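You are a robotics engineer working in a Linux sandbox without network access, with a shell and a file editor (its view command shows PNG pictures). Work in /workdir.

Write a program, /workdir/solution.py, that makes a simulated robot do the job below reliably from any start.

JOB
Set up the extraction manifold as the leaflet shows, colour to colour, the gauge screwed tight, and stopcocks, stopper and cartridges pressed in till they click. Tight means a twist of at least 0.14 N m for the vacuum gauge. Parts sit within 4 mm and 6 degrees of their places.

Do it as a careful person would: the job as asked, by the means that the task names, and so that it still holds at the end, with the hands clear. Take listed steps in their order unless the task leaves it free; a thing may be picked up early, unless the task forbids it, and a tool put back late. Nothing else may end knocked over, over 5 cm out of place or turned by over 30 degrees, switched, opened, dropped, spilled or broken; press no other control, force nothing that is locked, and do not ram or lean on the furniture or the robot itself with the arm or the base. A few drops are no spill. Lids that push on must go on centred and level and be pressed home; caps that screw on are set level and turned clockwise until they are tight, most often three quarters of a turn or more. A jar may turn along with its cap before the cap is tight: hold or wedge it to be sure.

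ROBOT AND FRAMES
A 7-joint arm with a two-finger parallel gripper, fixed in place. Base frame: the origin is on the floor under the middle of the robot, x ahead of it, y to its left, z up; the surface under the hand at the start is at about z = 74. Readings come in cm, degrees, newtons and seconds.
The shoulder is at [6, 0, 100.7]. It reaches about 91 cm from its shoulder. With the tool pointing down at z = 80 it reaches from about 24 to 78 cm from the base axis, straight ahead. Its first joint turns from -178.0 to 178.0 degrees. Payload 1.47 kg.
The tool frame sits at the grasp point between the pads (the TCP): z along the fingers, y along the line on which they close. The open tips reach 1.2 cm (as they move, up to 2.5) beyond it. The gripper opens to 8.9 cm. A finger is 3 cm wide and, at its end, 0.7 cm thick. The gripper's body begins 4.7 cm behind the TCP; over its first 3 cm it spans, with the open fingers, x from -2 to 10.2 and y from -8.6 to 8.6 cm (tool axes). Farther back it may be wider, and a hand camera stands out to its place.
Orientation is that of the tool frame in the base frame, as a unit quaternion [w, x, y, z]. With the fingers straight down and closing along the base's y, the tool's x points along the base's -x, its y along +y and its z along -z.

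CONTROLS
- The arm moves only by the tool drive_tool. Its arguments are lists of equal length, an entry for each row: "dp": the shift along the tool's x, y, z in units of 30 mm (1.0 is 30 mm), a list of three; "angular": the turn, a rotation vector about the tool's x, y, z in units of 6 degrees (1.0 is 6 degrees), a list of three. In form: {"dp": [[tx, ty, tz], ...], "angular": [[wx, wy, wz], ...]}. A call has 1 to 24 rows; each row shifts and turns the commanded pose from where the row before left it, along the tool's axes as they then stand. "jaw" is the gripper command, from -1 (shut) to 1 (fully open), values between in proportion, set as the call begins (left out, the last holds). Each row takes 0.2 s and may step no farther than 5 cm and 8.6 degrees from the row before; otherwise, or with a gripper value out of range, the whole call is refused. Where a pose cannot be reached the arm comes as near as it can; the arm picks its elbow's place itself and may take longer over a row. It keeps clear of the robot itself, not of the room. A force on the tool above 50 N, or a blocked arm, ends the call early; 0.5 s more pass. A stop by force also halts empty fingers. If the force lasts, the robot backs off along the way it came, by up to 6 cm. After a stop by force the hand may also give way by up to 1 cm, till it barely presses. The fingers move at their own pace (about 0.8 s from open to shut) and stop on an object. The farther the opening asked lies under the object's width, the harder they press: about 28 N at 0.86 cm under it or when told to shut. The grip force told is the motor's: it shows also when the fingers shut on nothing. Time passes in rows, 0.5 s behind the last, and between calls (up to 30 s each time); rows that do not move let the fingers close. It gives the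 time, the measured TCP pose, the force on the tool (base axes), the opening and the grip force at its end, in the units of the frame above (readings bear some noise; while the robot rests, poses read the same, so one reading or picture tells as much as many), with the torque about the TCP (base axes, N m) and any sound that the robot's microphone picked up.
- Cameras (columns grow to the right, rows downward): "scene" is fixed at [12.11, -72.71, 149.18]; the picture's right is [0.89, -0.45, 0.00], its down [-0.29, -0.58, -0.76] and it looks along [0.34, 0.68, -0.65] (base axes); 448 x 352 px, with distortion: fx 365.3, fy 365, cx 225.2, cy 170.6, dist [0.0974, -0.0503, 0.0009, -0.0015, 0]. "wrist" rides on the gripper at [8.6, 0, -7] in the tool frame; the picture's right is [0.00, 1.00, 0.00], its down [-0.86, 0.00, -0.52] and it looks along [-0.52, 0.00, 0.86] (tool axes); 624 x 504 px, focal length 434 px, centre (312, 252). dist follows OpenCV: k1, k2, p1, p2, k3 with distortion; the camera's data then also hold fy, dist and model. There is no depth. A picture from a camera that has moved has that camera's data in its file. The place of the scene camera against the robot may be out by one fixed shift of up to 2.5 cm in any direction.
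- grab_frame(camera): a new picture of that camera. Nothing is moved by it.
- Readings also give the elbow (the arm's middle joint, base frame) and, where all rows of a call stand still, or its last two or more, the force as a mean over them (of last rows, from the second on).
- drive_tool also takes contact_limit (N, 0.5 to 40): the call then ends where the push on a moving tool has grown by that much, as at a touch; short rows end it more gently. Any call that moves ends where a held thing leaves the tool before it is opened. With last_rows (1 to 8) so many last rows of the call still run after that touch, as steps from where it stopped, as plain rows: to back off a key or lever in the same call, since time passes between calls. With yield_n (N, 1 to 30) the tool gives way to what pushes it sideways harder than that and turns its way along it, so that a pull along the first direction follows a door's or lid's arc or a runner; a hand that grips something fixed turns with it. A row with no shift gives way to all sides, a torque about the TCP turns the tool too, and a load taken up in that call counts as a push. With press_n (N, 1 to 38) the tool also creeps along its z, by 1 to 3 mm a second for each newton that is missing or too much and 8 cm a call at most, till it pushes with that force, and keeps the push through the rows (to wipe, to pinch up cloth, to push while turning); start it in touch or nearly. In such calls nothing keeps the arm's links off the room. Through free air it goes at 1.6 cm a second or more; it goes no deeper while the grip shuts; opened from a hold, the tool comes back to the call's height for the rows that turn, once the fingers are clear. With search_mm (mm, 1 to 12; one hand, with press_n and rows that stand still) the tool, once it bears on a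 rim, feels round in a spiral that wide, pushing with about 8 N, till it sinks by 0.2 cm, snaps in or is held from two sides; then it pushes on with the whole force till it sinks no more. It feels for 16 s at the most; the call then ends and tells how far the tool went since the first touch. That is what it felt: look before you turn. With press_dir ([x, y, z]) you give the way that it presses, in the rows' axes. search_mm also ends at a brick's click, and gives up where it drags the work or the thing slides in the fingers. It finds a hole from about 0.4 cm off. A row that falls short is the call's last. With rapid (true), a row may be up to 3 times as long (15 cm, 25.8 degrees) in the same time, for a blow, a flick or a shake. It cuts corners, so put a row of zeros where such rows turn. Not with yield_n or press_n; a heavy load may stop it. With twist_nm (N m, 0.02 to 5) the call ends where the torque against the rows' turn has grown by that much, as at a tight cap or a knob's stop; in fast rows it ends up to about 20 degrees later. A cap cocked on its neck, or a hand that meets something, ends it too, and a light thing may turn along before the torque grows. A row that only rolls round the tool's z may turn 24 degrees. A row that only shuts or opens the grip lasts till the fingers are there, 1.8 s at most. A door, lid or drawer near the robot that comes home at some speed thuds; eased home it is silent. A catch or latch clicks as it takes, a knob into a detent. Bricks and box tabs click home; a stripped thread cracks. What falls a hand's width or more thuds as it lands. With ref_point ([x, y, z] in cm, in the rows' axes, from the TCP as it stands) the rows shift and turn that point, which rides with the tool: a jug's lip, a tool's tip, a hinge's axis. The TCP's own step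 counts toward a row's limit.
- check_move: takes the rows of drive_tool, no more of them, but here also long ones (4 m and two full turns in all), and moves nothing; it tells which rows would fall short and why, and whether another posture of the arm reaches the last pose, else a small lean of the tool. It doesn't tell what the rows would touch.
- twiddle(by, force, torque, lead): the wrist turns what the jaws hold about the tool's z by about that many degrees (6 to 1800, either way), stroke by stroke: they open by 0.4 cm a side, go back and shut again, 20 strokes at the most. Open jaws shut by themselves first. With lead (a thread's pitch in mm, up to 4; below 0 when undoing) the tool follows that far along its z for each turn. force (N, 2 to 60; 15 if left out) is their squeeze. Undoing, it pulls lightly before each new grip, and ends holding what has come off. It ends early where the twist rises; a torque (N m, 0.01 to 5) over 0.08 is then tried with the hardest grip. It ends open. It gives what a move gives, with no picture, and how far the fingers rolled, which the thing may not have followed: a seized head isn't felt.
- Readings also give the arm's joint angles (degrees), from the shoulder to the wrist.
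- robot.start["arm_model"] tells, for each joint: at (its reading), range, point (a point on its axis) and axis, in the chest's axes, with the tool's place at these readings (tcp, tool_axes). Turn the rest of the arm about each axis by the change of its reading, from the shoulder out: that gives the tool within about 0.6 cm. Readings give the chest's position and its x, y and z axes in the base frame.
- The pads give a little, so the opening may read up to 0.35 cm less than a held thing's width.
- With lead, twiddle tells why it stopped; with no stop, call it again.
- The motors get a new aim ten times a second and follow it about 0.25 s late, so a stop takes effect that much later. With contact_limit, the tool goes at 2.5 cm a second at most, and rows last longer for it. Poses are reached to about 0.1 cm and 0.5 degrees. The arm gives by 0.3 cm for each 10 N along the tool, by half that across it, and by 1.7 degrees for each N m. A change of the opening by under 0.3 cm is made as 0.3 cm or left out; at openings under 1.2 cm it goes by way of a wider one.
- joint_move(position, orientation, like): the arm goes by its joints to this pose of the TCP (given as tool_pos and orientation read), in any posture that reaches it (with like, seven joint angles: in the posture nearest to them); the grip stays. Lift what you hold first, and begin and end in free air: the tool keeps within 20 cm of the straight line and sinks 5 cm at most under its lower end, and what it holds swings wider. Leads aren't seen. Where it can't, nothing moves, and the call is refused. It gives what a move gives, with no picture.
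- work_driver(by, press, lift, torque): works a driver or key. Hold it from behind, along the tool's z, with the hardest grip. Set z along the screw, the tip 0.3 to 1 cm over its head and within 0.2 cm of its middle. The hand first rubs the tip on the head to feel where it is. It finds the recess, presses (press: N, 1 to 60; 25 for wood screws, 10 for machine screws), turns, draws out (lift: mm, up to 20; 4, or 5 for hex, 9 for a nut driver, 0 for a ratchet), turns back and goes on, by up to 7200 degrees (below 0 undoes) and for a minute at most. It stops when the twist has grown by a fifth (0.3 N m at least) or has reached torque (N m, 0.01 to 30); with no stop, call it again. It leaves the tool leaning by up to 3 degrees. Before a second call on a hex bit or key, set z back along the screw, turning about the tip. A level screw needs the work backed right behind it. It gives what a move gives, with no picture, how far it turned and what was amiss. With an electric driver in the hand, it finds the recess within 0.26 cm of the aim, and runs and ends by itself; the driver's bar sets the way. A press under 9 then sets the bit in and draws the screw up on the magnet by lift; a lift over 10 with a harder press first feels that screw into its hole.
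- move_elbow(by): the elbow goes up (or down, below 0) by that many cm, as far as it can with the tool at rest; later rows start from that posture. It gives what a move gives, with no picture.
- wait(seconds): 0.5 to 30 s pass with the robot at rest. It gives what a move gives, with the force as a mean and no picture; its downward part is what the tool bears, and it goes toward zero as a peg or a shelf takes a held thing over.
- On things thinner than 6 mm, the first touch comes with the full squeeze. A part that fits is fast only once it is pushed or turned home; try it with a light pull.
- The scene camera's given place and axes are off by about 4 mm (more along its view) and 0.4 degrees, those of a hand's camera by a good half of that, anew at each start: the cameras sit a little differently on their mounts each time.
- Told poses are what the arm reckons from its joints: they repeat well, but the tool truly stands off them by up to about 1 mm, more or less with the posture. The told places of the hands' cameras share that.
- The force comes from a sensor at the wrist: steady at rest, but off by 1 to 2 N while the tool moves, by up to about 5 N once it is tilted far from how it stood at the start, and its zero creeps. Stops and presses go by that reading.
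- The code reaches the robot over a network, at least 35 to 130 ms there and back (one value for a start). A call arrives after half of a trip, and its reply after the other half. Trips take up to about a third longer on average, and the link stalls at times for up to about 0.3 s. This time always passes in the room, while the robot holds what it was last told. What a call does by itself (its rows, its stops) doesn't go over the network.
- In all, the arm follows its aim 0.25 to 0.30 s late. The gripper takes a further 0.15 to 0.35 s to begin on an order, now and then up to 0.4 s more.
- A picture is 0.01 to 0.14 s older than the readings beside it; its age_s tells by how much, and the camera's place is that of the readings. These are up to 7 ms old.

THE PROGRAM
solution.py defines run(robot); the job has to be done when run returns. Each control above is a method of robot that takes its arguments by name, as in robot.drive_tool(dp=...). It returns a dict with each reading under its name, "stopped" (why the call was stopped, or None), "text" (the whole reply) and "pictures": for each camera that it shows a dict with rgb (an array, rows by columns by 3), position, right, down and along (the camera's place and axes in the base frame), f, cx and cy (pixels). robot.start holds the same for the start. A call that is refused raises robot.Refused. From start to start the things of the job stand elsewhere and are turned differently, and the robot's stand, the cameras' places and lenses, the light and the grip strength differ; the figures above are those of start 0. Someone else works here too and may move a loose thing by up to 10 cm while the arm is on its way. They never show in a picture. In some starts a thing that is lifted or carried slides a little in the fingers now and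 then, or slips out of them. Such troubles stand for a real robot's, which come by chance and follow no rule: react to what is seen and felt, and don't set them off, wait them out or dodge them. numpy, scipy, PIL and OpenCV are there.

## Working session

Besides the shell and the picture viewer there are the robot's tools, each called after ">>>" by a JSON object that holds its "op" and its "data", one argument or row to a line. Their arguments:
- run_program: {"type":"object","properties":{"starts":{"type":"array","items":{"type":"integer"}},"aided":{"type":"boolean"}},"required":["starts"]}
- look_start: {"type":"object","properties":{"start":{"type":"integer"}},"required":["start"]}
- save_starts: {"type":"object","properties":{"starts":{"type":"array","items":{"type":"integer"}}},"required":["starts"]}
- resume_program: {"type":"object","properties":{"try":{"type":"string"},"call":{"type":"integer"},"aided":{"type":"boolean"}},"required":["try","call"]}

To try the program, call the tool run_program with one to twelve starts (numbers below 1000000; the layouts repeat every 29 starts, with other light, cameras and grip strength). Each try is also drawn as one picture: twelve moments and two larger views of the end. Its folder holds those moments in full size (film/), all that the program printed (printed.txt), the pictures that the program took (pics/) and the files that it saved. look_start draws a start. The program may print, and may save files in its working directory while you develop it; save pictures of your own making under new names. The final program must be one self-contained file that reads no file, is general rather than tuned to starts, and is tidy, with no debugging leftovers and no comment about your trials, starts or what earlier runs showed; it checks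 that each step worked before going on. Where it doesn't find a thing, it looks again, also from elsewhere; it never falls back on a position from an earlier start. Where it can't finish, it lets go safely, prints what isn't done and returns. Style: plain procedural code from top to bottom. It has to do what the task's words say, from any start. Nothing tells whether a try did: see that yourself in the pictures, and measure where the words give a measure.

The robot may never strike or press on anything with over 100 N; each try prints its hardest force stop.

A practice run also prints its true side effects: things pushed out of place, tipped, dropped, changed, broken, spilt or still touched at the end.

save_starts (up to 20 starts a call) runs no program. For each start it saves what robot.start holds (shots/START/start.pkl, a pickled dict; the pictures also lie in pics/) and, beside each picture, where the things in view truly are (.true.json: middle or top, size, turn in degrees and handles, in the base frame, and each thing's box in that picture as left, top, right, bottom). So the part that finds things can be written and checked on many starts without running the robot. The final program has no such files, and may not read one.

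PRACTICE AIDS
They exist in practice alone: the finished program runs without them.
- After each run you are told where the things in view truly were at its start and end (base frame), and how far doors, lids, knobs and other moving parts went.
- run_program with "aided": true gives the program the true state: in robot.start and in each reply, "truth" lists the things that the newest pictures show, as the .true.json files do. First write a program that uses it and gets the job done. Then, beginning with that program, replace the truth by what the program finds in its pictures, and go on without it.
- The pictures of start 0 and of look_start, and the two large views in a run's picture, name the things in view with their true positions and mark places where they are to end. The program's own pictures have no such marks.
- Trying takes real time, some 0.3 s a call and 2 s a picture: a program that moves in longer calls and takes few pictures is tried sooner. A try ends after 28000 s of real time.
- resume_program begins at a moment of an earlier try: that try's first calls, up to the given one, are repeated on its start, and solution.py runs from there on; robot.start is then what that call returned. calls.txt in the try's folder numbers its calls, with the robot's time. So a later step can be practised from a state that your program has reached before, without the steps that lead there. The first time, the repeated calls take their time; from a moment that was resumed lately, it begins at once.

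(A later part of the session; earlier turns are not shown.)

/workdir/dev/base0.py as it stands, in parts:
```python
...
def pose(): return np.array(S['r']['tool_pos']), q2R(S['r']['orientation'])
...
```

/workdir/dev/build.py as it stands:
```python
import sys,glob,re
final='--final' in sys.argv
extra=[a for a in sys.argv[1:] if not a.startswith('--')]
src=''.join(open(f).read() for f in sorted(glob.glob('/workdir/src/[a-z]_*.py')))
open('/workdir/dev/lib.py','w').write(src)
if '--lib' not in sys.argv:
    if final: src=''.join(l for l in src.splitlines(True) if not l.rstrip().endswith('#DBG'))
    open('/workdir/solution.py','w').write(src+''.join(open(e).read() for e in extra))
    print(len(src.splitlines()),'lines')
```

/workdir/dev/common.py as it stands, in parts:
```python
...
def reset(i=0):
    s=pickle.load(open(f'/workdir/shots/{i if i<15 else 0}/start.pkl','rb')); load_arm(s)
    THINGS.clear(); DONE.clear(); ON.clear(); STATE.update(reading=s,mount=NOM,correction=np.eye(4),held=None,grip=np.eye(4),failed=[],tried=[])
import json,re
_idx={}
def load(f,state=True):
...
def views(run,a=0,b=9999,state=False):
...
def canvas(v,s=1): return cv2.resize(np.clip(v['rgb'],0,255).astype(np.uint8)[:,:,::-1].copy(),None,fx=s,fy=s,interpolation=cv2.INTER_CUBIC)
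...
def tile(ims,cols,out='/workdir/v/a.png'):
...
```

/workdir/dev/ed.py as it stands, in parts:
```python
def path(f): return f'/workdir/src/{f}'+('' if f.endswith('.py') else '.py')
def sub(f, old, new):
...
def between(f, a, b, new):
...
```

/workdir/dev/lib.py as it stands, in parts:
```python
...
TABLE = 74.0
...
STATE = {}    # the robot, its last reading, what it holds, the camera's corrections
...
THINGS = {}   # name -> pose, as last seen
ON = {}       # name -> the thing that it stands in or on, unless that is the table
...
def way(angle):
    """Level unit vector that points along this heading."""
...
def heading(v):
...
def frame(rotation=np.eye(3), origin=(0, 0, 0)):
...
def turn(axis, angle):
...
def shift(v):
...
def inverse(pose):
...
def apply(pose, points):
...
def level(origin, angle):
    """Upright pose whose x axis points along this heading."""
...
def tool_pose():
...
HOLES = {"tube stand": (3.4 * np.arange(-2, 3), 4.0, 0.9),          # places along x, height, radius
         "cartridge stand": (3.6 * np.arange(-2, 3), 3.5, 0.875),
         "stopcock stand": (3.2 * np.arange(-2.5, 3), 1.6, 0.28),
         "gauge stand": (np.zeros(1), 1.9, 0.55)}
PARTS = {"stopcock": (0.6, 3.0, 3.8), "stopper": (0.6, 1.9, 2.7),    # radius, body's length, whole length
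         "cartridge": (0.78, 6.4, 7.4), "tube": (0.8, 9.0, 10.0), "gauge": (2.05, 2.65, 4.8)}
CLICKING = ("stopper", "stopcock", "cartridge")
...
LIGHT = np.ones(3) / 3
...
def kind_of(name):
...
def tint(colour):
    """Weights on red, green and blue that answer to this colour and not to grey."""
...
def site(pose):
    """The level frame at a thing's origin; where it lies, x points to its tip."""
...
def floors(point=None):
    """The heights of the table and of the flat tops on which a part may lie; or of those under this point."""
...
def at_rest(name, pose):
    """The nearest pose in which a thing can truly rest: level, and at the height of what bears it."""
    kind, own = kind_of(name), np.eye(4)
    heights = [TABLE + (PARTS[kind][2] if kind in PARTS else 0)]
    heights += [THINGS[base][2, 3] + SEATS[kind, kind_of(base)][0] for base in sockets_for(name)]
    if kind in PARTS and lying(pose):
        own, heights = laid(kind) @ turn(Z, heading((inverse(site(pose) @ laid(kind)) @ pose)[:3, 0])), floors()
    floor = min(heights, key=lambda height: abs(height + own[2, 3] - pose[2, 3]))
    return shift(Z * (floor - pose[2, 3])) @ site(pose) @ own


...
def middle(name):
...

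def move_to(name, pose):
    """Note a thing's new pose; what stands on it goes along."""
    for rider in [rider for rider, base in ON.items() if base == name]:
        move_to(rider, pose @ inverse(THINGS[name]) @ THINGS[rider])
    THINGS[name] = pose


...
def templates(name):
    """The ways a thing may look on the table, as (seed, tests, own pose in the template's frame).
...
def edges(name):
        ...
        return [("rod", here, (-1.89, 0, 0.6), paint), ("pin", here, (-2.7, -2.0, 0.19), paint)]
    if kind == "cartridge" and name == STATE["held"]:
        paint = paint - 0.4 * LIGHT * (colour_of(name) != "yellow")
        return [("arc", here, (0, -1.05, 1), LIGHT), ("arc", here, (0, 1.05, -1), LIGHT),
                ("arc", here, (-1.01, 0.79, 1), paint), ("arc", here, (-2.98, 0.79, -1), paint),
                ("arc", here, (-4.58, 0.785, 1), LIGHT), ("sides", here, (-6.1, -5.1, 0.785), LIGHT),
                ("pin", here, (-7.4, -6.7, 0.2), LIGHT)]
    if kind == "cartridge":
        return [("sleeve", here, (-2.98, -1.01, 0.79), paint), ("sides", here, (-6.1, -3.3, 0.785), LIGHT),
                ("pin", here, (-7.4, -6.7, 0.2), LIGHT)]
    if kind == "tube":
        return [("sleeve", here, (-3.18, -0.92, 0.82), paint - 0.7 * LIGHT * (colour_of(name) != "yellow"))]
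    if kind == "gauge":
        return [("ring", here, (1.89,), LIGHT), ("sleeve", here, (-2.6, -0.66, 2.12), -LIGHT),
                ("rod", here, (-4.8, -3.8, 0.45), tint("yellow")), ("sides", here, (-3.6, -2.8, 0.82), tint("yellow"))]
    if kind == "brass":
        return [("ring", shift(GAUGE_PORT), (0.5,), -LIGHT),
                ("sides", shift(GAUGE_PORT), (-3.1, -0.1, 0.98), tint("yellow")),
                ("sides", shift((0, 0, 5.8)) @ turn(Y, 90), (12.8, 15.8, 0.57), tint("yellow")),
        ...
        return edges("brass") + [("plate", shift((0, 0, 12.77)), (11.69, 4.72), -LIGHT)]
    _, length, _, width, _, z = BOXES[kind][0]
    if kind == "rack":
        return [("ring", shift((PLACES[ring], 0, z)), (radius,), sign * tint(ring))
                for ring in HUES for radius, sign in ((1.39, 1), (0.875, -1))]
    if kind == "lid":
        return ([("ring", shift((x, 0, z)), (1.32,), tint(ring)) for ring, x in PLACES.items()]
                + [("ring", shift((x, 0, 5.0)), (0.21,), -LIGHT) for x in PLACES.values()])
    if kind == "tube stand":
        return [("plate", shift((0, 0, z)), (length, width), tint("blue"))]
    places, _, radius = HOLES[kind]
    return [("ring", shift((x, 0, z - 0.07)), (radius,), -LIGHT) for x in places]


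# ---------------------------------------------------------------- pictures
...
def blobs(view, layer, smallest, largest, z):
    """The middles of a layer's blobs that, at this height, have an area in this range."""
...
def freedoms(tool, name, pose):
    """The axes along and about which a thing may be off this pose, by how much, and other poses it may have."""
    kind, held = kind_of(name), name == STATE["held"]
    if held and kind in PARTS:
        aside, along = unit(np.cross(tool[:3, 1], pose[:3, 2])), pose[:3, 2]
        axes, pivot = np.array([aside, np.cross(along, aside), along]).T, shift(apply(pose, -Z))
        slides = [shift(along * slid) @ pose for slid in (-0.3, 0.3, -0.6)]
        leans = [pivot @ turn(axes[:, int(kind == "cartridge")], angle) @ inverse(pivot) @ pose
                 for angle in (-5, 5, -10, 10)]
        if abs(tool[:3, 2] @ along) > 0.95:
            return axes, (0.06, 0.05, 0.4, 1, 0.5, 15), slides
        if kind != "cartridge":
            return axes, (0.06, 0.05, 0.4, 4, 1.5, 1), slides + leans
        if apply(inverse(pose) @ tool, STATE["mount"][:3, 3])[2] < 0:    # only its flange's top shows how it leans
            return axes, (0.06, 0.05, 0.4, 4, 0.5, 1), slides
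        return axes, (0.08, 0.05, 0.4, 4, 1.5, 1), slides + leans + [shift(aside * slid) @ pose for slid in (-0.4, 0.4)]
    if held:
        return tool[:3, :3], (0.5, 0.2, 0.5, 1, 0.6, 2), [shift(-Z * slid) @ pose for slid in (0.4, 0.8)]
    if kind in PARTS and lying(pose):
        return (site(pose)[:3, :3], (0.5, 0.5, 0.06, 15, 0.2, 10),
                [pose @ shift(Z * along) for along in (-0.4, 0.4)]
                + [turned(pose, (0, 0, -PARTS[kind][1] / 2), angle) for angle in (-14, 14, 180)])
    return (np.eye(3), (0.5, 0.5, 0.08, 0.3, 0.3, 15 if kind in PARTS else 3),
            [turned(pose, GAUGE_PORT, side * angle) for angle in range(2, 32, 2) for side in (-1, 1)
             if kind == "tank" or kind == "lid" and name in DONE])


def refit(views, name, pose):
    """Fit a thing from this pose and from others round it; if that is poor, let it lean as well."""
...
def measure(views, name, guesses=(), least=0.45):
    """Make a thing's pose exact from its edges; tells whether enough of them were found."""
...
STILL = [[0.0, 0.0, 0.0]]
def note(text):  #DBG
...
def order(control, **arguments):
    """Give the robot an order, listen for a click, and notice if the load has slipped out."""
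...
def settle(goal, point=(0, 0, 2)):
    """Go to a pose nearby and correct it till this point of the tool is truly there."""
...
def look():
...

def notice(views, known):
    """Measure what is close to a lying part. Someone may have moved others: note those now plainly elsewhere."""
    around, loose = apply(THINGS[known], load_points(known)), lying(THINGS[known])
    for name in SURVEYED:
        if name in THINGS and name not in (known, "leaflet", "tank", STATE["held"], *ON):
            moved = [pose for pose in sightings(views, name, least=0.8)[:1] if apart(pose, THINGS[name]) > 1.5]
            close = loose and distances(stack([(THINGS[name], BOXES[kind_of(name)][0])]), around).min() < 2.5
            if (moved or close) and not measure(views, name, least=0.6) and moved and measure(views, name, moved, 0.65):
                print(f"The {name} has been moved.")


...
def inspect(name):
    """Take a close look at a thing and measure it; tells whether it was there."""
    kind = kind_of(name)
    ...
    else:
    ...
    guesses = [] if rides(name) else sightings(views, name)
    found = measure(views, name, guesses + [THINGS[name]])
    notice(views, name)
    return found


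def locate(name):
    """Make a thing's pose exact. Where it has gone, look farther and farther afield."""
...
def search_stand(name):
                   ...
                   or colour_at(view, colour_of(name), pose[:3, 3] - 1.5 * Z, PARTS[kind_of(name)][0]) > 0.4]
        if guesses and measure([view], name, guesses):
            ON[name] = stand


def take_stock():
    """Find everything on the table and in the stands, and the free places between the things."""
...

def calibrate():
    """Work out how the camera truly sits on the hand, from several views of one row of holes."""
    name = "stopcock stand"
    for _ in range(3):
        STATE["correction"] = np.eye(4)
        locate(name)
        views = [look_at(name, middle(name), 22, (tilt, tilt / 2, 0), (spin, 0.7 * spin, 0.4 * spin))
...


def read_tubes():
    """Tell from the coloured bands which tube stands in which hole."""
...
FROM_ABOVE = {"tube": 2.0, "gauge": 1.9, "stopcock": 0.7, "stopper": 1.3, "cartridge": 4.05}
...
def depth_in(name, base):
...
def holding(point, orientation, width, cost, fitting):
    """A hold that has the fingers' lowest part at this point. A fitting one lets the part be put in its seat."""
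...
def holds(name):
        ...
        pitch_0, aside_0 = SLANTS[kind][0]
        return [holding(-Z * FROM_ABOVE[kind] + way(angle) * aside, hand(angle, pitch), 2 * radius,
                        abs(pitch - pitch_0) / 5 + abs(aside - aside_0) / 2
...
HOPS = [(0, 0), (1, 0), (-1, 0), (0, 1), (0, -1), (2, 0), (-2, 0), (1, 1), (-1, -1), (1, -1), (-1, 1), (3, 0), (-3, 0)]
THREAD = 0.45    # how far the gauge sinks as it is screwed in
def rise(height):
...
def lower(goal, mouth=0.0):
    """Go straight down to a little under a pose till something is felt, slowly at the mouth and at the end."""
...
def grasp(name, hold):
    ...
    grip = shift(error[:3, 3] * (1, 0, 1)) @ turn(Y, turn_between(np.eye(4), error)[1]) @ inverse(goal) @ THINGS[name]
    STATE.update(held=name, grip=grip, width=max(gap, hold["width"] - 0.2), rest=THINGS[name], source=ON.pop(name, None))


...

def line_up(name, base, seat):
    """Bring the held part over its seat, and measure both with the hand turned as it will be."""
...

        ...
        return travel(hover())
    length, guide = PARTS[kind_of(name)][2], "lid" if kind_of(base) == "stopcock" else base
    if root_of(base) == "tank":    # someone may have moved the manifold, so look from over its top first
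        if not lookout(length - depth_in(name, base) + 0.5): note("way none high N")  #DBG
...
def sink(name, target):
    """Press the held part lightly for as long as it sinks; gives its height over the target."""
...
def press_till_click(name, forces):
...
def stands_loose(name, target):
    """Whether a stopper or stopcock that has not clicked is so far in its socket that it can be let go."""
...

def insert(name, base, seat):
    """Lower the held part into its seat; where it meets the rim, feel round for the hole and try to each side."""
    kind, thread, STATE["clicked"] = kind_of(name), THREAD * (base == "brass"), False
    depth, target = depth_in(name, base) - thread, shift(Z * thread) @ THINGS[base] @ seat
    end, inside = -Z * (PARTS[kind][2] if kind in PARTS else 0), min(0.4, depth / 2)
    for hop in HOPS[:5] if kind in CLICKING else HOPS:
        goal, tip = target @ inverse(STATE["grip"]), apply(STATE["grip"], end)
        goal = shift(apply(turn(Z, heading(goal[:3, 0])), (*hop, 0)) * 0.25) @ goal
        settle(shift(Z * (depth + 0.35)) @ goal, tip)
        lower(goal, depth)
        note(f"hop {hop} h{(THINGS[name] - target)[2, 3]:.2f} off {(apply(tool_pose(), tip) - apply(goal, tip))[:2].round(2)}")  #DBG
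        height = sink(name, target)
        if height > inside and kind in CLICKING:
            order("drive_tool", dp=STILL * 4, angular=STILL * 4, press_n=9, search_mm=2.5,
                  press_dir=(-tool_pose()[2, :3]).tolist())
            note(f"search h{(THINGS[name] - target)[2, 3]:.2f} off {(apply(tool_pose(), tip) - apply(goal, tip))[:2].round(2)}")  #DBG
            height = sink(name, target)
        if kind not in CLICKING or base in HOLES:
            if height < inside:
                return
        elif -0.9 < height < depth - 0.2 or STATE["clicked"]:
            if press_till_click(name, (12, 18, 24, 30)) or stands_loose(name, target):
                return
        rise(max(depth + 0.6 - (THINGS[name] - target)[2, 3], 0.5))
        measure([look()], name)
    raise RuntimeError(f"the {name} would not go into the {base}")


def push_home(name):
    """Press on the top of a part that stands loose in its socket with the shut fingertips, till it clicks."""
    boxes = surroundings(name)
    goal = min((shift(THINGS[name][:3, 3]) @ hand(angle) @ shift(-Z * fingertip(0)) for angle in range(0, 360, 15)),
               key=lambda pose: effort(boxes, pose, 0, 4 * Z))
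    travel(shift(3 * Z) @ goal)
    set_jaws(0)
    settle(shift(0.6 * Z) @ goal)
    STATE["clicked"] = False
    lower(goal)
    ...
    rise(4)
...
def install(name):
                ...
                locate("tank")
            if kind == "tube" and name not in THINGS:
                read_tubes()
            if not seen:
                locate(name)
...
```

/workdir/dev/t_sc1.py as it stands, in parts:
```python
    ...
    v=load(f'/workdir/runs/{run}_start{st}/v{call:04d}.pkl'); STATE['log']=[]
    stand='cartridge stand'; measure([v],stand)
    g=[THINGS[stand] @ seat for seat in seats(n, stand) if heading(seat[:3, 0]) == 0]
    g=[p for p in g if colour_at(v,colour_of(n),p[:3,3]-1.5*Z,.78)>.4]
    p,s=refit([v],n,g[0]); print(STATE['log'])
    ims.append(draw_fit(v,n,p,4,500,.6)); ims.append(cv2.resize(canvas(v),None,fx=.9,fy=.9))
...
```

View /workdir/v/a.png

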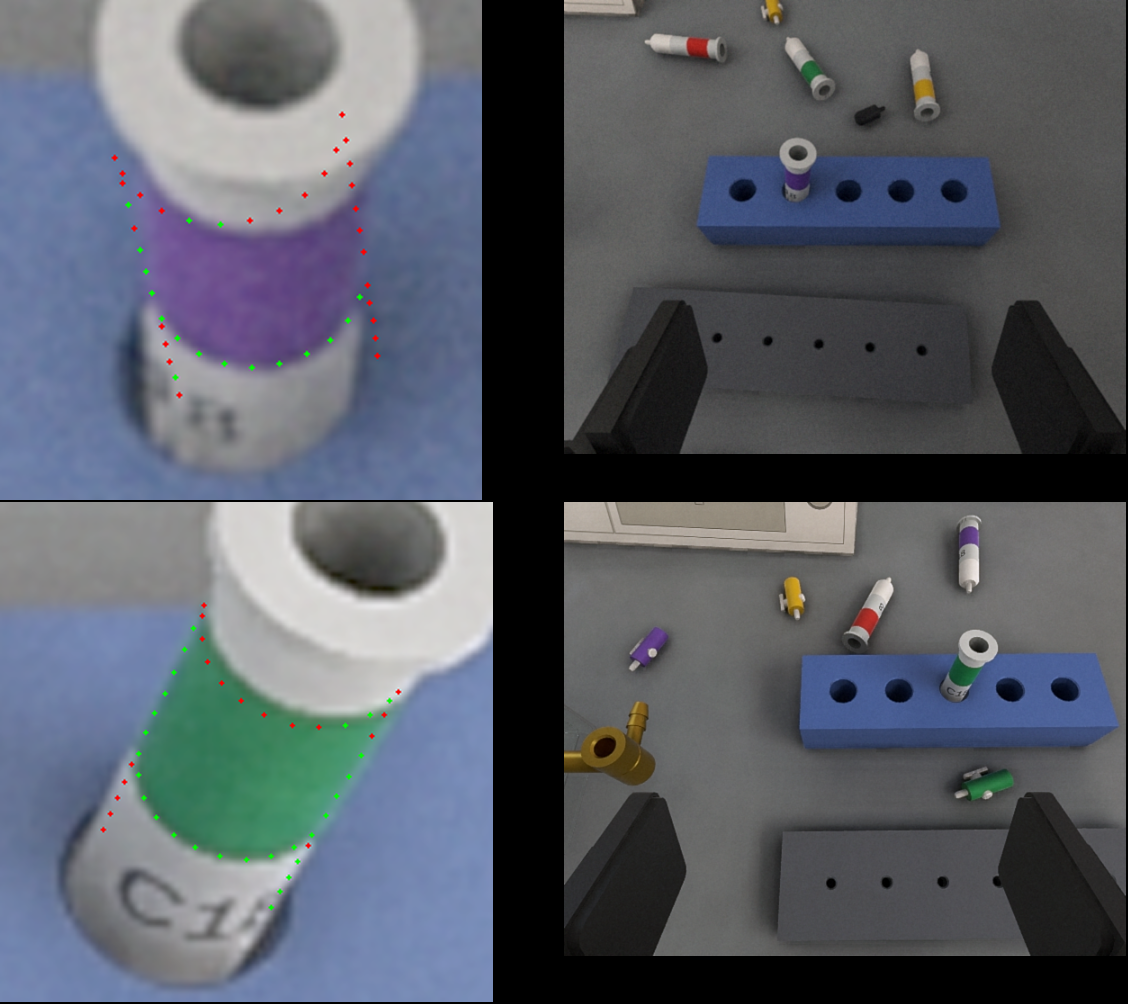

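```bash
cd /workdir/dev; grep -v deviates ../runs/026_start19/log.txt | head -14; cat t_stands.py; grep -h "measure cartridge stand" ../runs/02[456]*/log.txt | awk '{print $6}' | sort | uniq -c | awk '{printf "%s:%s ",$2,$1}'
```

```text
40 t52 measure cartridge stand 0.39 d[-0.01  0.33  0.04] r[-0.   0.   2.2] at [ 57.96 -33.82  74.04]
40 t52 measure cartridge stand 0.44 d[0.07 0.62 0.01] r[ 0.   0.  -4.8] at [ 57.84 -29.83  74.01]
40 t52 measure cartridge stand 0.51 d[0.06 0.35 0.02] r[ 0.   0.  -3.3] at [ 57.88 -26.24  74.02]
40 t52 measure cartridge stand 0.39 d[0.15 0.05 0.04] r[-0.   0.   0.5] at [ 57.87 -33.79  74.04]
44 t58 measure cartridge stand 0.31 d[0.04 0.05 0.02] r[-0.  -0.   0.6] at [ 57.91 -26.19  74.02]
44 t58 measure green cartridge 0.61 d[ 0.34 -0.28  0.02] r[-0.  0.  0.] at [ 58.14 -33.72  81.94]
44 t58 survey done
48 t63 measure stopcock stand 0.44 d[0.13 0.04 0.02] r[-0.   0.   0.7] at [ 46.37 -33.7   74.02]
48 t63 measure stopcock stand 0.44 d[-0.06 -0.03  0.02] r[-0.  -0.   1.8] at [ 46.39 -27.21  74.02]
48 t63 measure stopcock stand 0.52 d[-0.3   0.07  0.02] r[ 0.  -0.   3.8] at [ 46.4  -23.9   74.02]
48 t63 measure stopcock stand 0.47 d[ 0.33 -0.25  0.01] r[-0.   0.   0.4] at [ 46.36 -33.7   74.01]
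67 t87 calibrate 0.51 [ 45.96 -23.94  73.94] [0.18 0.33 0.9 ]
71 t93 measure stopcock stand 0.40 d[0.12 0.   0.03] r[-0.1  0.   0.9] at [ 46.38 -33.95  74.03]
71 t93 measure stopcock stand 0.42 d[ 0.03 -0.08  0.02] r[-0.  -0.  -1.6] at [ 46.36 -30.69  74.02]
"""stands found from the first survey of every recorded run, against what the run later held them to be"""
from common import *
for D in sys.argv[1:]:
    st=int(D.split('start')[1]); reset(st)
    fs=sorted(glob.glob(f'/workdir/runs/{D}/v*.pkl')); ref=pickle.load(open(fs[min(20,len(fs)-1)],'rb'))['things']
    vs=[load(f,False) for f in fs[:11]]; STATE['held']=None; out=[]
    for n in SURVEYED[:3]:
        if n in ref: THINGS[n]=ref[n]
    for n in ('cartridge stand','tube stand','stopcock stand'):
        t=time.time(); ps=find(vs,n)
        if ps: THINGS[n]=ps[0]
        sc=sorted([(round(s,2),round(apart(p,ref[n]),1) if n in ref else -1) for s,p in STATE['found']],reverse=True)
        wrong=[s for s in sc if s[1]>1.5]
        out.append(f"{n[:4]} best {sc[:1]} wrong {wrong[:1]} {time.time()-t:.0f}s".replace('np.float64',''))
    print(D,' | '.join(out),flush=True)
0.05:1 0.16:1 0.31:1 0.39:2 0.44:1 0.51:2 0.52:2 0.54:1 0.62:2 0.63:1 0.67:1 0.76:1 0.79:2 0.80:5 0.83:4 0.85:1 0.86:1 0.93:1 0.94:1 0.95:2 0.97:3 0.98:1 0.99:1 1.00:13 
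```

```bash
cd /workdir/dev; cat > t_ins.py <<'EOF'
import glob,re,collections,sys
st=collections.defaultdict(list)
for f in sorted(glob.glob('../runs/02[3-9]_*/log.txt')+glob.glob('../runs/03*/log.txt')):
    cur=None;seq=[]
    for l in open(f):
        m=re.search(r'plan (\w+ )?(\w+) -> ([\w ]+?) cost',l)
        if m or '===' in l or 'TROUBLE' in l:
            if cur and seq: st[cur].append((f[8:19],seq))
            seq=[]
            cur=(m.group(2),m.group(3).split()[-1]) if m else None
        m=re.search(r' (hop \(.*?\)|search) h(-?[\d.]+)',l)
        if m: seq.append((m.group(1)[0],float(m.group(2))))
for k,v in st.items():
    one=[s for f,s in v if len(s)==1]; two=[s for f,s in v if len(s)==2 and s[1][0]=='s']; rest=[(f,s) for f,s in v if s not in one and s not in two]
    print(k,len(v),'direct',len(one),'search',len(two),'more',len(rest))
    if k[1]=='stand': print('  ',[ (s[0][1],s[1][1]) for s in two])
    for f,s in rest: print('    ',f,' '.join(f'{a}{b}' for a,b in s))
EOF
python t_ins.py
```

```text
('gauge', 'stand') 5 direct 4 search 0 more 1
   []
     024_start11 h1.03 h1.07 h-0.01
('gauge', 'brass') 20 direct 20 search 0 more 0
('rack', 'tank') 20 direct 19 search 0 more 1
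     024_start13 h0.48 h11.63
('tube', 'rack') 100 direct 100 search 0 more 0
('lid', 'tank') 20 direct 20 search 0 more 0
('stopper', 'lid') 20 direct 20 search 0 more 0
('stopcock', 'stand') 97 direct 92 search 3 more 2
   [(0.84, 0.39), (0.77, -0.01), (0.78, -0.01)]
     025_start18 h0.76 s0.54 h0.81 s-0.11
     026_start19 h0.73 s0.43 h0.59 s0.49 h-0.01
('stopcock', 'lid') 93 direct 93 search 0 more 0
('cartridge', 'stopcock') 72 direct 2 search 69 more 1
     024_start38 h0.13 h0.79 s-1.94 h-0.08 h0.0 h0.01
```

```bash
cd /workdir/dev; grep -h "calibrate" ../runs/02[456]*/log.txt; sed -n 14,24p ../runs/026_start19/log.txt; grep -A14 "plan .* stopcock stand" ../runs/025_start18/log.txt | grep -B8 -A8 "h0.76" | cut -c1-150
```

```text
53 t68 calibrate 0.96 [56.24 15.96 74.  ] [-0.28 -0.43 -0.24]
59 t73 calibrate 0.95 [ 45.98 -23.49  73.99] [ 0.24 -0.09  0.06]
60 t78 calibrate 0.94 [ 43.91 -25.86  73.92] [-0.14 -0.    0.3 ]
62 t75 calibrate 0.97 [ 41.05 -33.49  73.95] [0.2  0.19 0.18]
81 t92 calibrate 0.94 [45.58 26.48 73.97] [0.19 0.02 0.21]
60 t77 calibrate 0.92 [ 46.01 -28.57  73.96] [ 0.05 -0.1  -0.07]
60 t74 calibrate 0.97 [ 46.   -13.47  73.93] [-0.05 -0.31  0.21]
53 t60 calibrate 0.98 [51.57 19.39 73.99] [ 0.15 -0.13  0.35]
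60 t76 calibrate 0.97 [ 47.55 -22.98  74.  ] [0.17 0.08 0.16]
59 t68 calibrate 0.97 [ 45.98 -28.54  73.94] [-0.22  0.06  0.38]
59 t69 calibrate 0.99 [ 46.01 -23.5   73.96] [-0.14  0.05 -0.14]
54 t64 calibrate 0.97 [56.25 15.91 74.01] [ 0.28 -0.13  0.09]
60 t71 calibrate 0.99 [ 41.   -33.5   73.98] [-0.21 -0.06  0.3 ]
58 t72 calibrate 0.94 [ 45.93 -18.47  73.95] [ 0.1   0.05 -0.1 ]
59 t72 calibrate 0.95 [ 45.93 -23.48  74.02] [-0.16 -0.24  0.05]
58 t68 calibrate 0.96 [ 41.   -23.5   73.97] [ 0.23 -0.22  0.28]
60 t71 calibrate 0.95 [59.74 12.39 74.06] [-0.02  0.06  0.41]
60 t77 calibrate 0.96 [ 41.07 -13.43  73.99] [-0.03  0.08 -0.08]
67 t87 calibrate 0.51 [ 45.96 -23.94  73.94] [0.18 0.33 0.9 ]
97 t125 calibrate 0.95 [ 45.95 -33.55  73.88] [0.16 0.32 0.97]
58 t73 calibrate 0.97 [ 41.02 -23.51  74.  ] [ 0.17 -0.25  0.24]
67 t87 calibrate 0.51 [ 45.96 -23.94  73.94] [0.18 0.33 0.9 ]
71 t93 measure stopcock stand 0.40 d[0.12 0.   0.03] r[-0.1  0.   0.9] at [ 46.38 -33.95  74.03]
71 t93 measure stopcock stand 0.42 d[ 0.03 -0.08  0.02] r[-0.  -0.  -1.6] at [ 46.36 -30.69  74.02]
71 t93 measure stopcock stand 0.31 d[ 0.15 -0.08  0.02] r[-0.   0.   0.2] at [ 46.41 -27.44  74.02]
71 t93 measure stopcock stand 0.30 d[-0.02 -0.23  0.  ] r[-0.  -0.   0.4] at [ 46.38 -24.13  74.  ]
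71 t93 searching stopcock stand None
77 t100 measure stopcock stand 0.47 d[0.13 0.03 0.02] r[-0.  0.  1.] at [ 46.37 -33.7   74.02]
77 t100 measure stopcock stand 0.40 d[0.19 0.04 0.02] r[0. 0. 3.] at [ 46.36 -40.18  74.02]
77 t100 measure stopcock stand 0.46 d[ 0.17 -0.    0.02] r[ 0.   0.  -0.8] at [ 46.36 -27.17  74.02]
77 t100 measure stopcock stand 0.47 d[0.13 0.23 0.02] r[-0.  0.  1.] at [ 46.37 -33.7   74.02]
97 t125 calibrate 0.95 [ 45.95 -33.55  73.88] [0.16 0.32 0.97]
439 t797 drive_tool: stopped in row 13: the force on the tool changed by as much  heard None F[-1.0, 0.1, 1.5] at [50.89, -11.6, 76.72]
439 t797 touch 0.05
443 t801 gap 1.15 for 1.2
445 t805 refused a move was refused: it found no way there; nothing moved
448 t820 deviates [-28.   7. -13. 133.  49.  54.  54.] [-41.   6.   0. 133.  47.  53.  55.]
453 t825 measure red stopcock 0.46 d[-0.   -0.02 -0.29] r[-2.5  0.2  0. ] at [ 45.95 -18.72  80.62]
453 t825 measure stopcock stand 0.98 d[ 0.03 -0.04  0.06] r[ 0.  0. -0.] at [ 45.97 -23.52  74.06]
457 t830 drive_tool: stopped in row 11: the force on the tool changed by as much  heard None F[-0.8, 0.3, 1.6] at [44.6, -20.47, 80.41]
457 t830 hop (0, 0) h0.76 off [0.07 0.01]
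458 t832 press 7 F[-1.6, 0.4, 6.9] at [ 46.05 -18.71  79.39]
459 t849 search h0.54 off [ 0.11 -0.32]
460 t851 press 7 F[0.5, -0.1, 6.8] at [ 46.   -19.05  79.19]
463 t853 measure red stopcock 0.43 d[ 0.04 -0.01  0.24] r[ 4.4 -0.  -0. ] at [ 45.84 -18.94  79.95]
--
534 t981 plan yellow stopcock -> stopcock stand cost 6.7 ease 1 berth 0.15 hold 1.5 w1.2 pitch 60 head 0 seat [-4.8  0.   4.6] -105
538 t997 measure yellow stopcock 0.86 d[-0.07 -0.02 -0.  ] r[-3.5 -0.   0. ] at [47.9  34.05 74.6 ]
544 t1007 gap 1.22 for 1.2
```

```bash
cd /workdir/dev; cat > t_x.py <<'EOF'
from common import *
reset(19); ims=[]
for c in (690,700,710,718,722):
    v=load(f'/workdir/runs/026_start19/v{c:04d}.pkl'); STATE['log']=[]
    n='stopcock stand'
    best=max((refit([v],n,shift(Y*d)@THINGS[n]) for d in (0,-.5,-1,.5)),key=lambda o:o[1]); print(c,best[0][:3,3].round(2),heading(best[0][:3,0]).round(1),round(best[1],2),'hole',apply(best[0],(-8,0,1.6)).round(2),'tip',apply(THINGS['green stopcock'],(0,0,-3.8)).round(2),STATE['reading']['finger_gap'])
    if c<720: ims.append(canvas(v,3)[550:1250,700:1200])
tile(ims,4)
EOF
python t_x.py; sed -n 694,716p ../runs/026_start19/calls.txt | cut -c1-250
```

```text
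690 [ 45.91 -33.6   73.96] -90.1 0.94 hole [ 45.92 -25.59  75.53] tip [ 45.94 -25.57  76.97] 1.16
700 [ 45.76 -34.46  73.94] -89.4 0.92 hole [ 45.68 -26.45  75.52] tip [ 45.62 -25.31  75.68] 1.16
710 [ 45.83 -34.84  73.98] -88.7 0.27 hole [ 45.65 -26.84  75.57] tip [ 45.5  -26.13  75.68] 1.16
718 [ 45.77 -34.8   73.98] -88.5 0.96 hole [ 45.56 -26.8   75.57] tip [ 45.91 -25.61  74.72] 2.07
722 [ 45.82 -34.72  73.93] -88.6 0.83 hole [ 45.62 -26.73  75.54] tip [ 46.1  -25.56  74.76] 2.58
694 1236.9 s drive_tool
695 1239.0 s drive_tool
696 1255.8 s drive_tool
697 1257.7 s drive_tool
698 1258.7 s drive_tool
699 1259.9 s wait
700 1260.0 s grab_frame
701 1261.2 s drive_tool
702 1262.0 s drive_tool
703 1262.9 s drive_tool
704 1265.8 s drive_tool
705 1267.7 s drive_tool
706 1284.5 s drive_tool
707 1286.4 s drive_tool
708 1287.4 s drive_tool
709 1288.5 s wait
710 1288.7 s grab_frame
711 1289.9 s drive_tool
712 1290.7 s drive_tool
713 1291.6 s drive_tool
714 1296.6 s drive_tool
715 1297.8 s drive_tool
716 1300.8 s drive_tool
```

View /workdir/v/a.png

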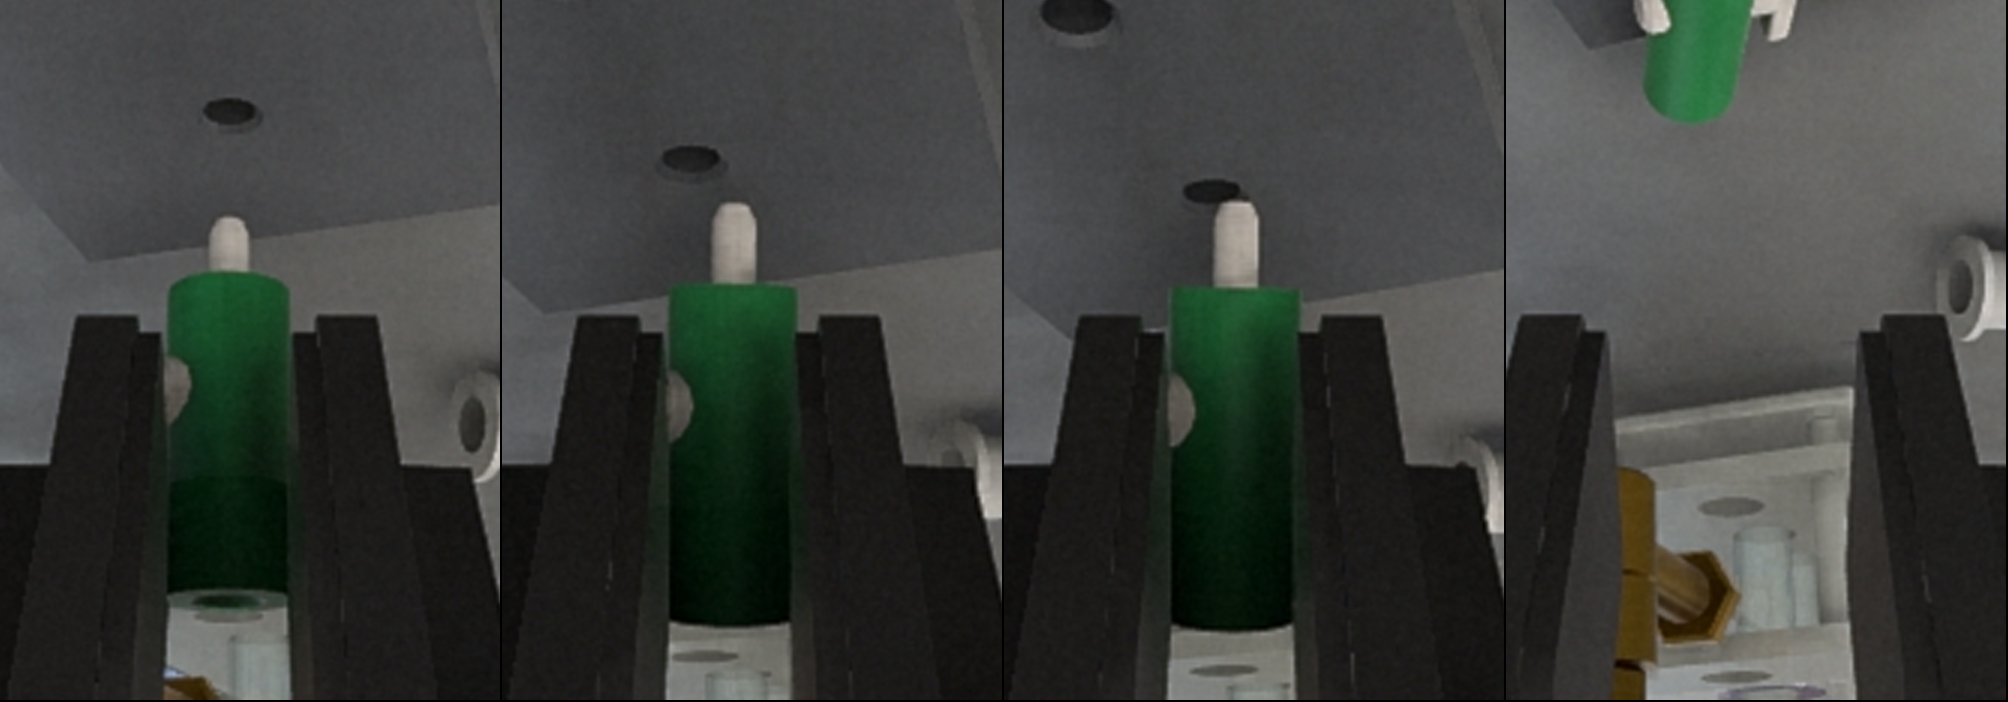

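```bash
cd /workdir/dev; cat >> t_ins.py <<'EOF'
for k,v in st.items():
    if k[1] in('stand','lid'): print(k,sorted(s[0][1] for f,s in v if len(s)==1)[-14:])
EOF
python t_ins.py | tail -5; grep -h -B3 -A3 -E "hop \(0, 0\) h0.(7[78]|84)" ../runs/02[3-6]*/log.txt | grep -A4 -B2 "stopcock stand" | cut -c1-150 | head -40
```

```text
     024_start38 h0.13 h0.79 s-1.94 h-0.08 h0.0 h0.01
('gauge', 'stand') [-0.11, -0.01, 0.08, 0.18]
('stopper', 'lid') [0.09, 0.09, 0.11, 0.13, 0.16, 0.28, 0.29, 0.38, 0.57, 0.58, 0.59, 0.59, 0.63, 0.63]
('stopcock', 'stand') [0.05, 0.05, 0.05, 0.06, 0.06, 0.06, 0.06, 0.06, 0.07, 0.07, 0.08, 0.1, 0.11, 0.65]
('stopcock', 'lid') [0.23, 0.25, 0.44, 0.45, 0.49, 0.5, 0.54, 0.56, 0.56, 0.57, 0.58, 0.58, 0.58, 0.69]
784 t1445 measure blue stopcock 0.28 d[ 0.   -0.01 -0.05] r[ 0.3 -0.1  0. ] at [50.62 21.63 80.87]
784 t1445 measure stopcock stand 0.94 d[0.04 0.01 0.07] r[-0.1 -0.1  0.4] at [56.31 15.95 74.07]
788 t1450 drive_tool: stopped in row 9: the force on the tool changed by as much a heard None F[0.1, -0.2, 0.1] at [50.94, 19.5, 80.49]
788 t1450 hop (0, 0) h0.84 off [-0.03  0.06]
789 t1452 press 7 F[-0.9, -0.3, 6.7] at [50.74 21.69 79.44]
790 t1470 search h0.39 off [0.29 0.18]
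--
--
669 t1175 measure green stopcock 0.44 d[ 0.01  0.   -0.05] r[ 0.8  0.  -0. ] at [48.21 22.83 80.84]
669 t1175 measure stopcock stand 1.00 d[ 0.02 -0.01  0.03] r[-0.1 -0.1 -0. ] at [51.59 19.41 74.03]
673 t1180 drive_tool: stopped in row 10: the force on the tool changed by as much  heard None F[1.7, 0.8, 0.5] at [49.71, 21.16, 80.33]
673 t1180 hop (0, 0) h0.77 off [ 0.08 -0.01]
674 t1182 press 7 F[1.8, 0.9, 5.0] at [48.28 22.81 79.37]
675 t1186 drive_tool: stopped in row 4: it sank and bears again, or is held from t heard None F[1.8, 0.9, 0.3] at [49.59, 20.94, 79.53]
--
--
447 t790 measure red stopcock 0.52 d[-0.   -0.01 -0.44] r[-5.   0.3  0.1] at [ 45.96 -18.73  80.44]
447 t790 measure stopcock stand 0.92 d[0.02 0.02 0.  ] r[-0.1  0.  -0.2] at [ 46.01 -23.47  74.  ]
451 t795 drive_tool: stopped in row 10: the force on the tool changed by as much  heard None F[0.4, -0.1, 0.6] at [44.8, -20.7, 80.39]
451 t795 hop (0, 0) h0.78 off [-0.03 -0.05]
452 t797 press 7 F[-0.5, 0.7, 8.4] at [ 46.08 -18.77  79.33]
453 t813 drive_tool: stopped in row 4: it sank and bears again, or is held from t heard None F[0.2, 0.4, 0.8] at [44.93, -20.56, 79.61]
```

```bash
cd /workdir; cat > dev/e27.py <<'EOF'
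import sys; sys.path.insert(0,'dev')
from ed import *
sub('b_things','''    heights = [TABLE + (PARTS[kind][2] if kind in PARTS else 0)]
''','''    heights = [max(floors(pose[:3, 3])) + PARTS[kind][2] if kind in PARTS else TABLE] * (name not in ON)
''')
sub('b_things','''        return [("sleeve", here, (-2.98, -1.01, 0.79), paint), ("sides", here, (-6.1, -3.3, 0.785), LIGHT),
                ("pin", here, (-7.4, -6.7, 0.2), LIGHT)]
''','''        flange = [("ring", here, (1.05,), LIGHT), ("ring", here, (0.52,), -LIGHT)]
        return [("sleeve", here, (-2.98, -1.01, 0.79), paint), ("sides", here, (-6.1, -3.3, 0.785), LIGHT),
                ("pin", here, (-7.4, -6.7, 0.2), LIGHT)] + flange * (name in ON)
''')
sub('b_things','''    if kind == "tube stand":
        return [("plate", shift((0, 0, z)), (length, width), tint("blue"))]
    places, _, radius = HOLES[kind]
    return [("ring", shift((x, 0, z - 0.07)), (radius,), -LIGHT) for x in places]''','''    places, _, radius = HOLES[kind]
    plate = [("plate", shift((0, 0, z)), (length, width), tint("blue"))]
    holes = [("ring", shift((x, 0, z - 0.07)), (radius,), -LIGHT) for x in places]
    return {"tube stand": plate, "cartridge stand": plate + holes}.get(kind, holes)''')
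sub('c_vision','''    return (np.eye(3), (0.5, 0.5, 0.08, 0.3, 0.3, 15 if kind in PARTS else 3),
''','''    height, lean = 0.08 if STATE["calibrated"] else 0.6, 4 if ON.get(name) == "cartridge stand" else 0.3
    return (np.eye(3), (0.5, 0.5, height, lean, lean, 15 if kind in PARTS else 3),
''')
sub('e_looking','''        STATE["correction"] = np.eye(4)
        locate(name)''','''        STATE["correction"] = np.eye(4)
        locate(name)''')
sub('e_looking','''            move_to(name, pose)
            return
    raise RuntimeError("the camera could''','''            STATE["calibrated"] = True
            return move_to(name, pose)
    raise RuntimeError("the camera could''')
sub('h_steps','''failed=[],
                 correction=np.eye(4))''','''failed=[],
                 correction=np.eye(4), calibrated=False)''')
sub('h_steps','''            if kind == "tube" and name not in THINGS:
                read_tubes()
''','')
sub('h_steps','''        calibrate()
''','''        calibrate()
        read_tubes()
''')
sub('e_looking','''        if guesses and measure([view], name, guesses):
            ON[name] = stand
''','''        ON[name] = stand
        if not guesses or not measure([view], name, guesses, 0.6):
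            del ON[name]
''')
sub('e_looking','''def notice(views, known):''','''def on_tip(view, name):
    """Where the view may show a dropped part that has stayed upright."""
    (layer, _, largest, *_), _, own = templates(name)[0]
    down, length = -own[0, 3], PARTS[kind_of(name)][2]
    return [level(point + Z * down, 0) for floor in floors()
            for point in blobs(view, layer, 0.6, largest, floor + length - down)
            if floor == max(floors(point)) and np.linalg.norm((point - middle(name))[:2]) < 6]


def notice(views, known):''')
sub('e_looking','''    found = measure(views, name, guesses + [THINGS[name]])
''','''    found = measure(views, name, guesses + [THINGS[name]])
    if not found and kind in CLICKING and name not in ON:
        found = measure(views, name, on_tip(views[0], name))
''')
sub('f_planning','''        return [holding(-Z * FROM_ABOVE[kind] + way(angle) * aside,''','''        point = apply(inverse(site(pose)) @ pose, -Z * FROM_ABOVE[kind])
        return [holding(point + way(angle) * aside,''')
sub('g_handling','''    STATE.update(held=name, grip=grip,''','''    if hold["fitting"] and kind_of(name) in PARTS:
        lean = np.cross(grip[:3, 2], Y) * np.degrees(grip[1, 2])
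        grip = shift(grip[:3, 3] * (1, 0, 1)) @ turn(lean, -1) @ frame(grip[:3, :3])
    STATE.update(held=name, grip=grip,''')
EOF
cat dev/ed.py; python dev/e27.py; sed -i 's/failed=\[\],tried=\[\])/failed=[],tried=[],calibrated=True)/' dev/common.py; grep -n "calibrat" dev/dry.py dev/t_dry.py
```

```text
def path(f): return f'/workdir/src/{f}'+('' if f.endswith('.py') else '.py')
def sub(f, old, new):
    s=open(path(f)).read()
    assert s.count(old)==1, (f, s.count(old), old[:60])
    open(path(f),'w').write(s.replace(old,new))
def between(f, a, b, new):
    s=open(path(f)).read()
    i=s.index(a); j=s.index(b,i+1) if b else len(s)
    open(path(f),'w').write(s[:i]+new+s[j:])
```

```bash
cd /workdir; python - <<'EOF'
import sys; sys.path.insert(0,'dev')
from ed import *
sub('b_things','''    heights = [max(floors(pose[:3, 3])) + PARTS[kind][2] if kind in PARTS else TABLE] * (name not in ON)
''','''    heights = [floor + PARTS[kind][2] for floor in floors(pose[:3, 3]) if name not in ON] if kind in PARTS else [TABLE]
''')
between('g_handling','def insert(name, base, seat):','def push_home','''def insert(name, base, seat):
    """Lower the held part into its seat. Where it meets the rim, try again to each side.

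    On the manifold it may also feel round for the hole; the stands are too light for that.
    """
    kind, thread, STATE["clicked"] = kind_of(name), THREAD * (base == "brass"), False
    depth, clicks = depth_in(name, base) - thread, kind in CLICKING and base not in HOLES
    end, inside = -Z * (PARTS[kind][2] if kind in PARTS else 0), min(0.4, depth / 2)
    for hop in HOPS[:5] if clicks else HOPS:
        target = shift(Z * thread) @ THINGS[base] @ seat
        goal, tip = target @ inverse(STATE["grip"]), apply(STATE["grip"], end)
        goal = shift(apply(turn(Z, heading(goal[:3, 0])), (*hop, 0)) * 0.25) @ goal
        settle(shift(Z * (depth + 0.35)) @ goal, tip)
        lower(goal, depth)
        height = (THINGS[name] - target)[2, 3]
        note(f"hop {hop} h{height:.2f} off {(apply(tool_pose(), tip) - apply(goal, tip))[:2].round(2)}")  #DBG
        if clicks or kind not in CLICKING or height < depth - 0.12:
            height = sink(name, target)
        if clicks and height > inside:
            order("drive_tool", dp=STILL * 4, angular=STILL * 4, press_n=9, search_mm=2.5,
                  press_dir=(-tool_pose()[2, :3]).tolist())
            note(f"search h{(THINGS[name] - target)[2, 3]:.2f} off {(apply(tool_pose(), tip) - apply(goal, tip))[:2].round(2)}")  #DBG
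            height = sink(name, target)
        if not clicks and height < inside:
            return
        if clicks and (-0.9 < height < depth - 0.2 or STATE["clicked"]):
            if press_till_click(name, (12, 18, 24, 30)) or stands_loose(name, target):
                return
        rise(max(depth + 0.6 - (THINGS[name] - target)[2, 3], 0.5))
        view = look()
        measure([view], name)
        if base != "tank":
            measure([view], guide_to(base), least=0.7)
    raise RuntimeError(f"the {name} would not go into the {base}")


''')
sub('g_handling','''    length, guide = PARTS[kind_of(name)][2], "lid" if kind_of(base) == "stopcock" else base
''','''    length, guide = PARTS[kind_of(name)][2], guide_to(base)
''')
sub('g_handling','''def line_up(name, base, seat):''','''def guide_to(base):
    """The thing that best shows where a base is."""
    return "lid" if kind_of(base) == "stopcock" else base


def line_up(name, base, seat):''')
EOF
cd dev; python - <<'EOF'
import json,glob
for i in range(15):
    for f in glob.glob(f'/workdir/shots/{i}/pics/*scene.true.json')+glob.glob(f'/workdir/shots/{i}/pics/*wrist.true.json'):
        d=json.load(open(f)); d=d if isinstance(d,list) else d.get('things',d)
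        g=[t for t in d if 'gauge' in str(t.get('name',''))] if isinstance(d,list) else [v for k,v in d.items() if 'gauge' in k]
        if g: print(i,str(g)[:200]); break
EOF
grep -h "measure gauge " ../runs/02[456]*/log.txt | awk '{print $NF}' | cut -c1-4 | sort | uniq -c | tr '\n' ' '
sed -i 's/    p,s=refit(\[v\],n,g\[0\])/    ON[n]=stand; STATE["calibrated"]=False; p,s=refit([v],n,g[0])/; s/STATE\[.log.\]=\[\]$/STATE["log"]=[]; STATE["calibrated"]=False/' t_sc1.py; sed -i 's/measure(\[v\],stand)/measure([v],stand,sightings([v],stand)+[THINGS[stand]]); ims.append(draw_fit(v,stand,None,4,500,.6))/; s/; ims.append(cv2.resize.*$//' t_sc1.py; python t_sc1.py
```

```text
      2 73.9       7 74.0       2 75.9      15 76.0       2 78.6      20 78.7      27 78.8       3 79.4      52 79.5       3 79.6       2 81.0       2 82.1       1 82.2       2 82.3       1 85.4      49 85.5      38 85.6       3 87.9       7 88.0      10 88.1      39 ] ['46 t59 measure cartridge stand 0.88 d[ 0.07  0.35 -0.25] r[-0.  -0.2  1.3] at [ 50.74 -26.54  73.75]', '46 t59 measure cartridge stand 0.87 d[ 0.15 -0.23 -0.25] r[ 0.  -0.2  0. ] at [ 50.74 -26.54  73.75]', '46 t59 measure purple cartridge 0.86 d[-0.05 -0.68  0.1 ] r[ 6.9 -0.3  0. ] at [ 50.47 -23.62  81.74]']
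44 t58 measure green cartridge 0.61 d[ 0.34 -0.28  0.02] r[-0.  0.  0.] at [ 58.14 -33.72  81.94]

['44 t58 measure cartridge stand 0.88 d[-0.15  0.09  1.01] r[ 0.2 -0.2  0.1] at [ 57.37 -33.26  75.01]', '44 t58 measure cartridge stand 0.16 d[ 0.19  0.01 -0.07] r[ 0.  -0.  -0.1] at [ 59.15 -34.27  73.93]', '44 t58 measure cartridge stand 0.20 d[-0.51  0.31  0.75] r[-0.  -0.  -1.8] at [ 57.5  -29.72  74.75]', '44 t58 measure cartridge stand 0.51 d[-0.53  0.16  1.06] r[-0.  -0.1  0.5] at [ 57.35 -26.08  75.06]', '44 t58 measure green cartridge 0.92 d[ 0.24 -0.17  0.08] r[ 2.1  1.5 -0. ] at [ 57.59 -33.46  83.  ]']
```

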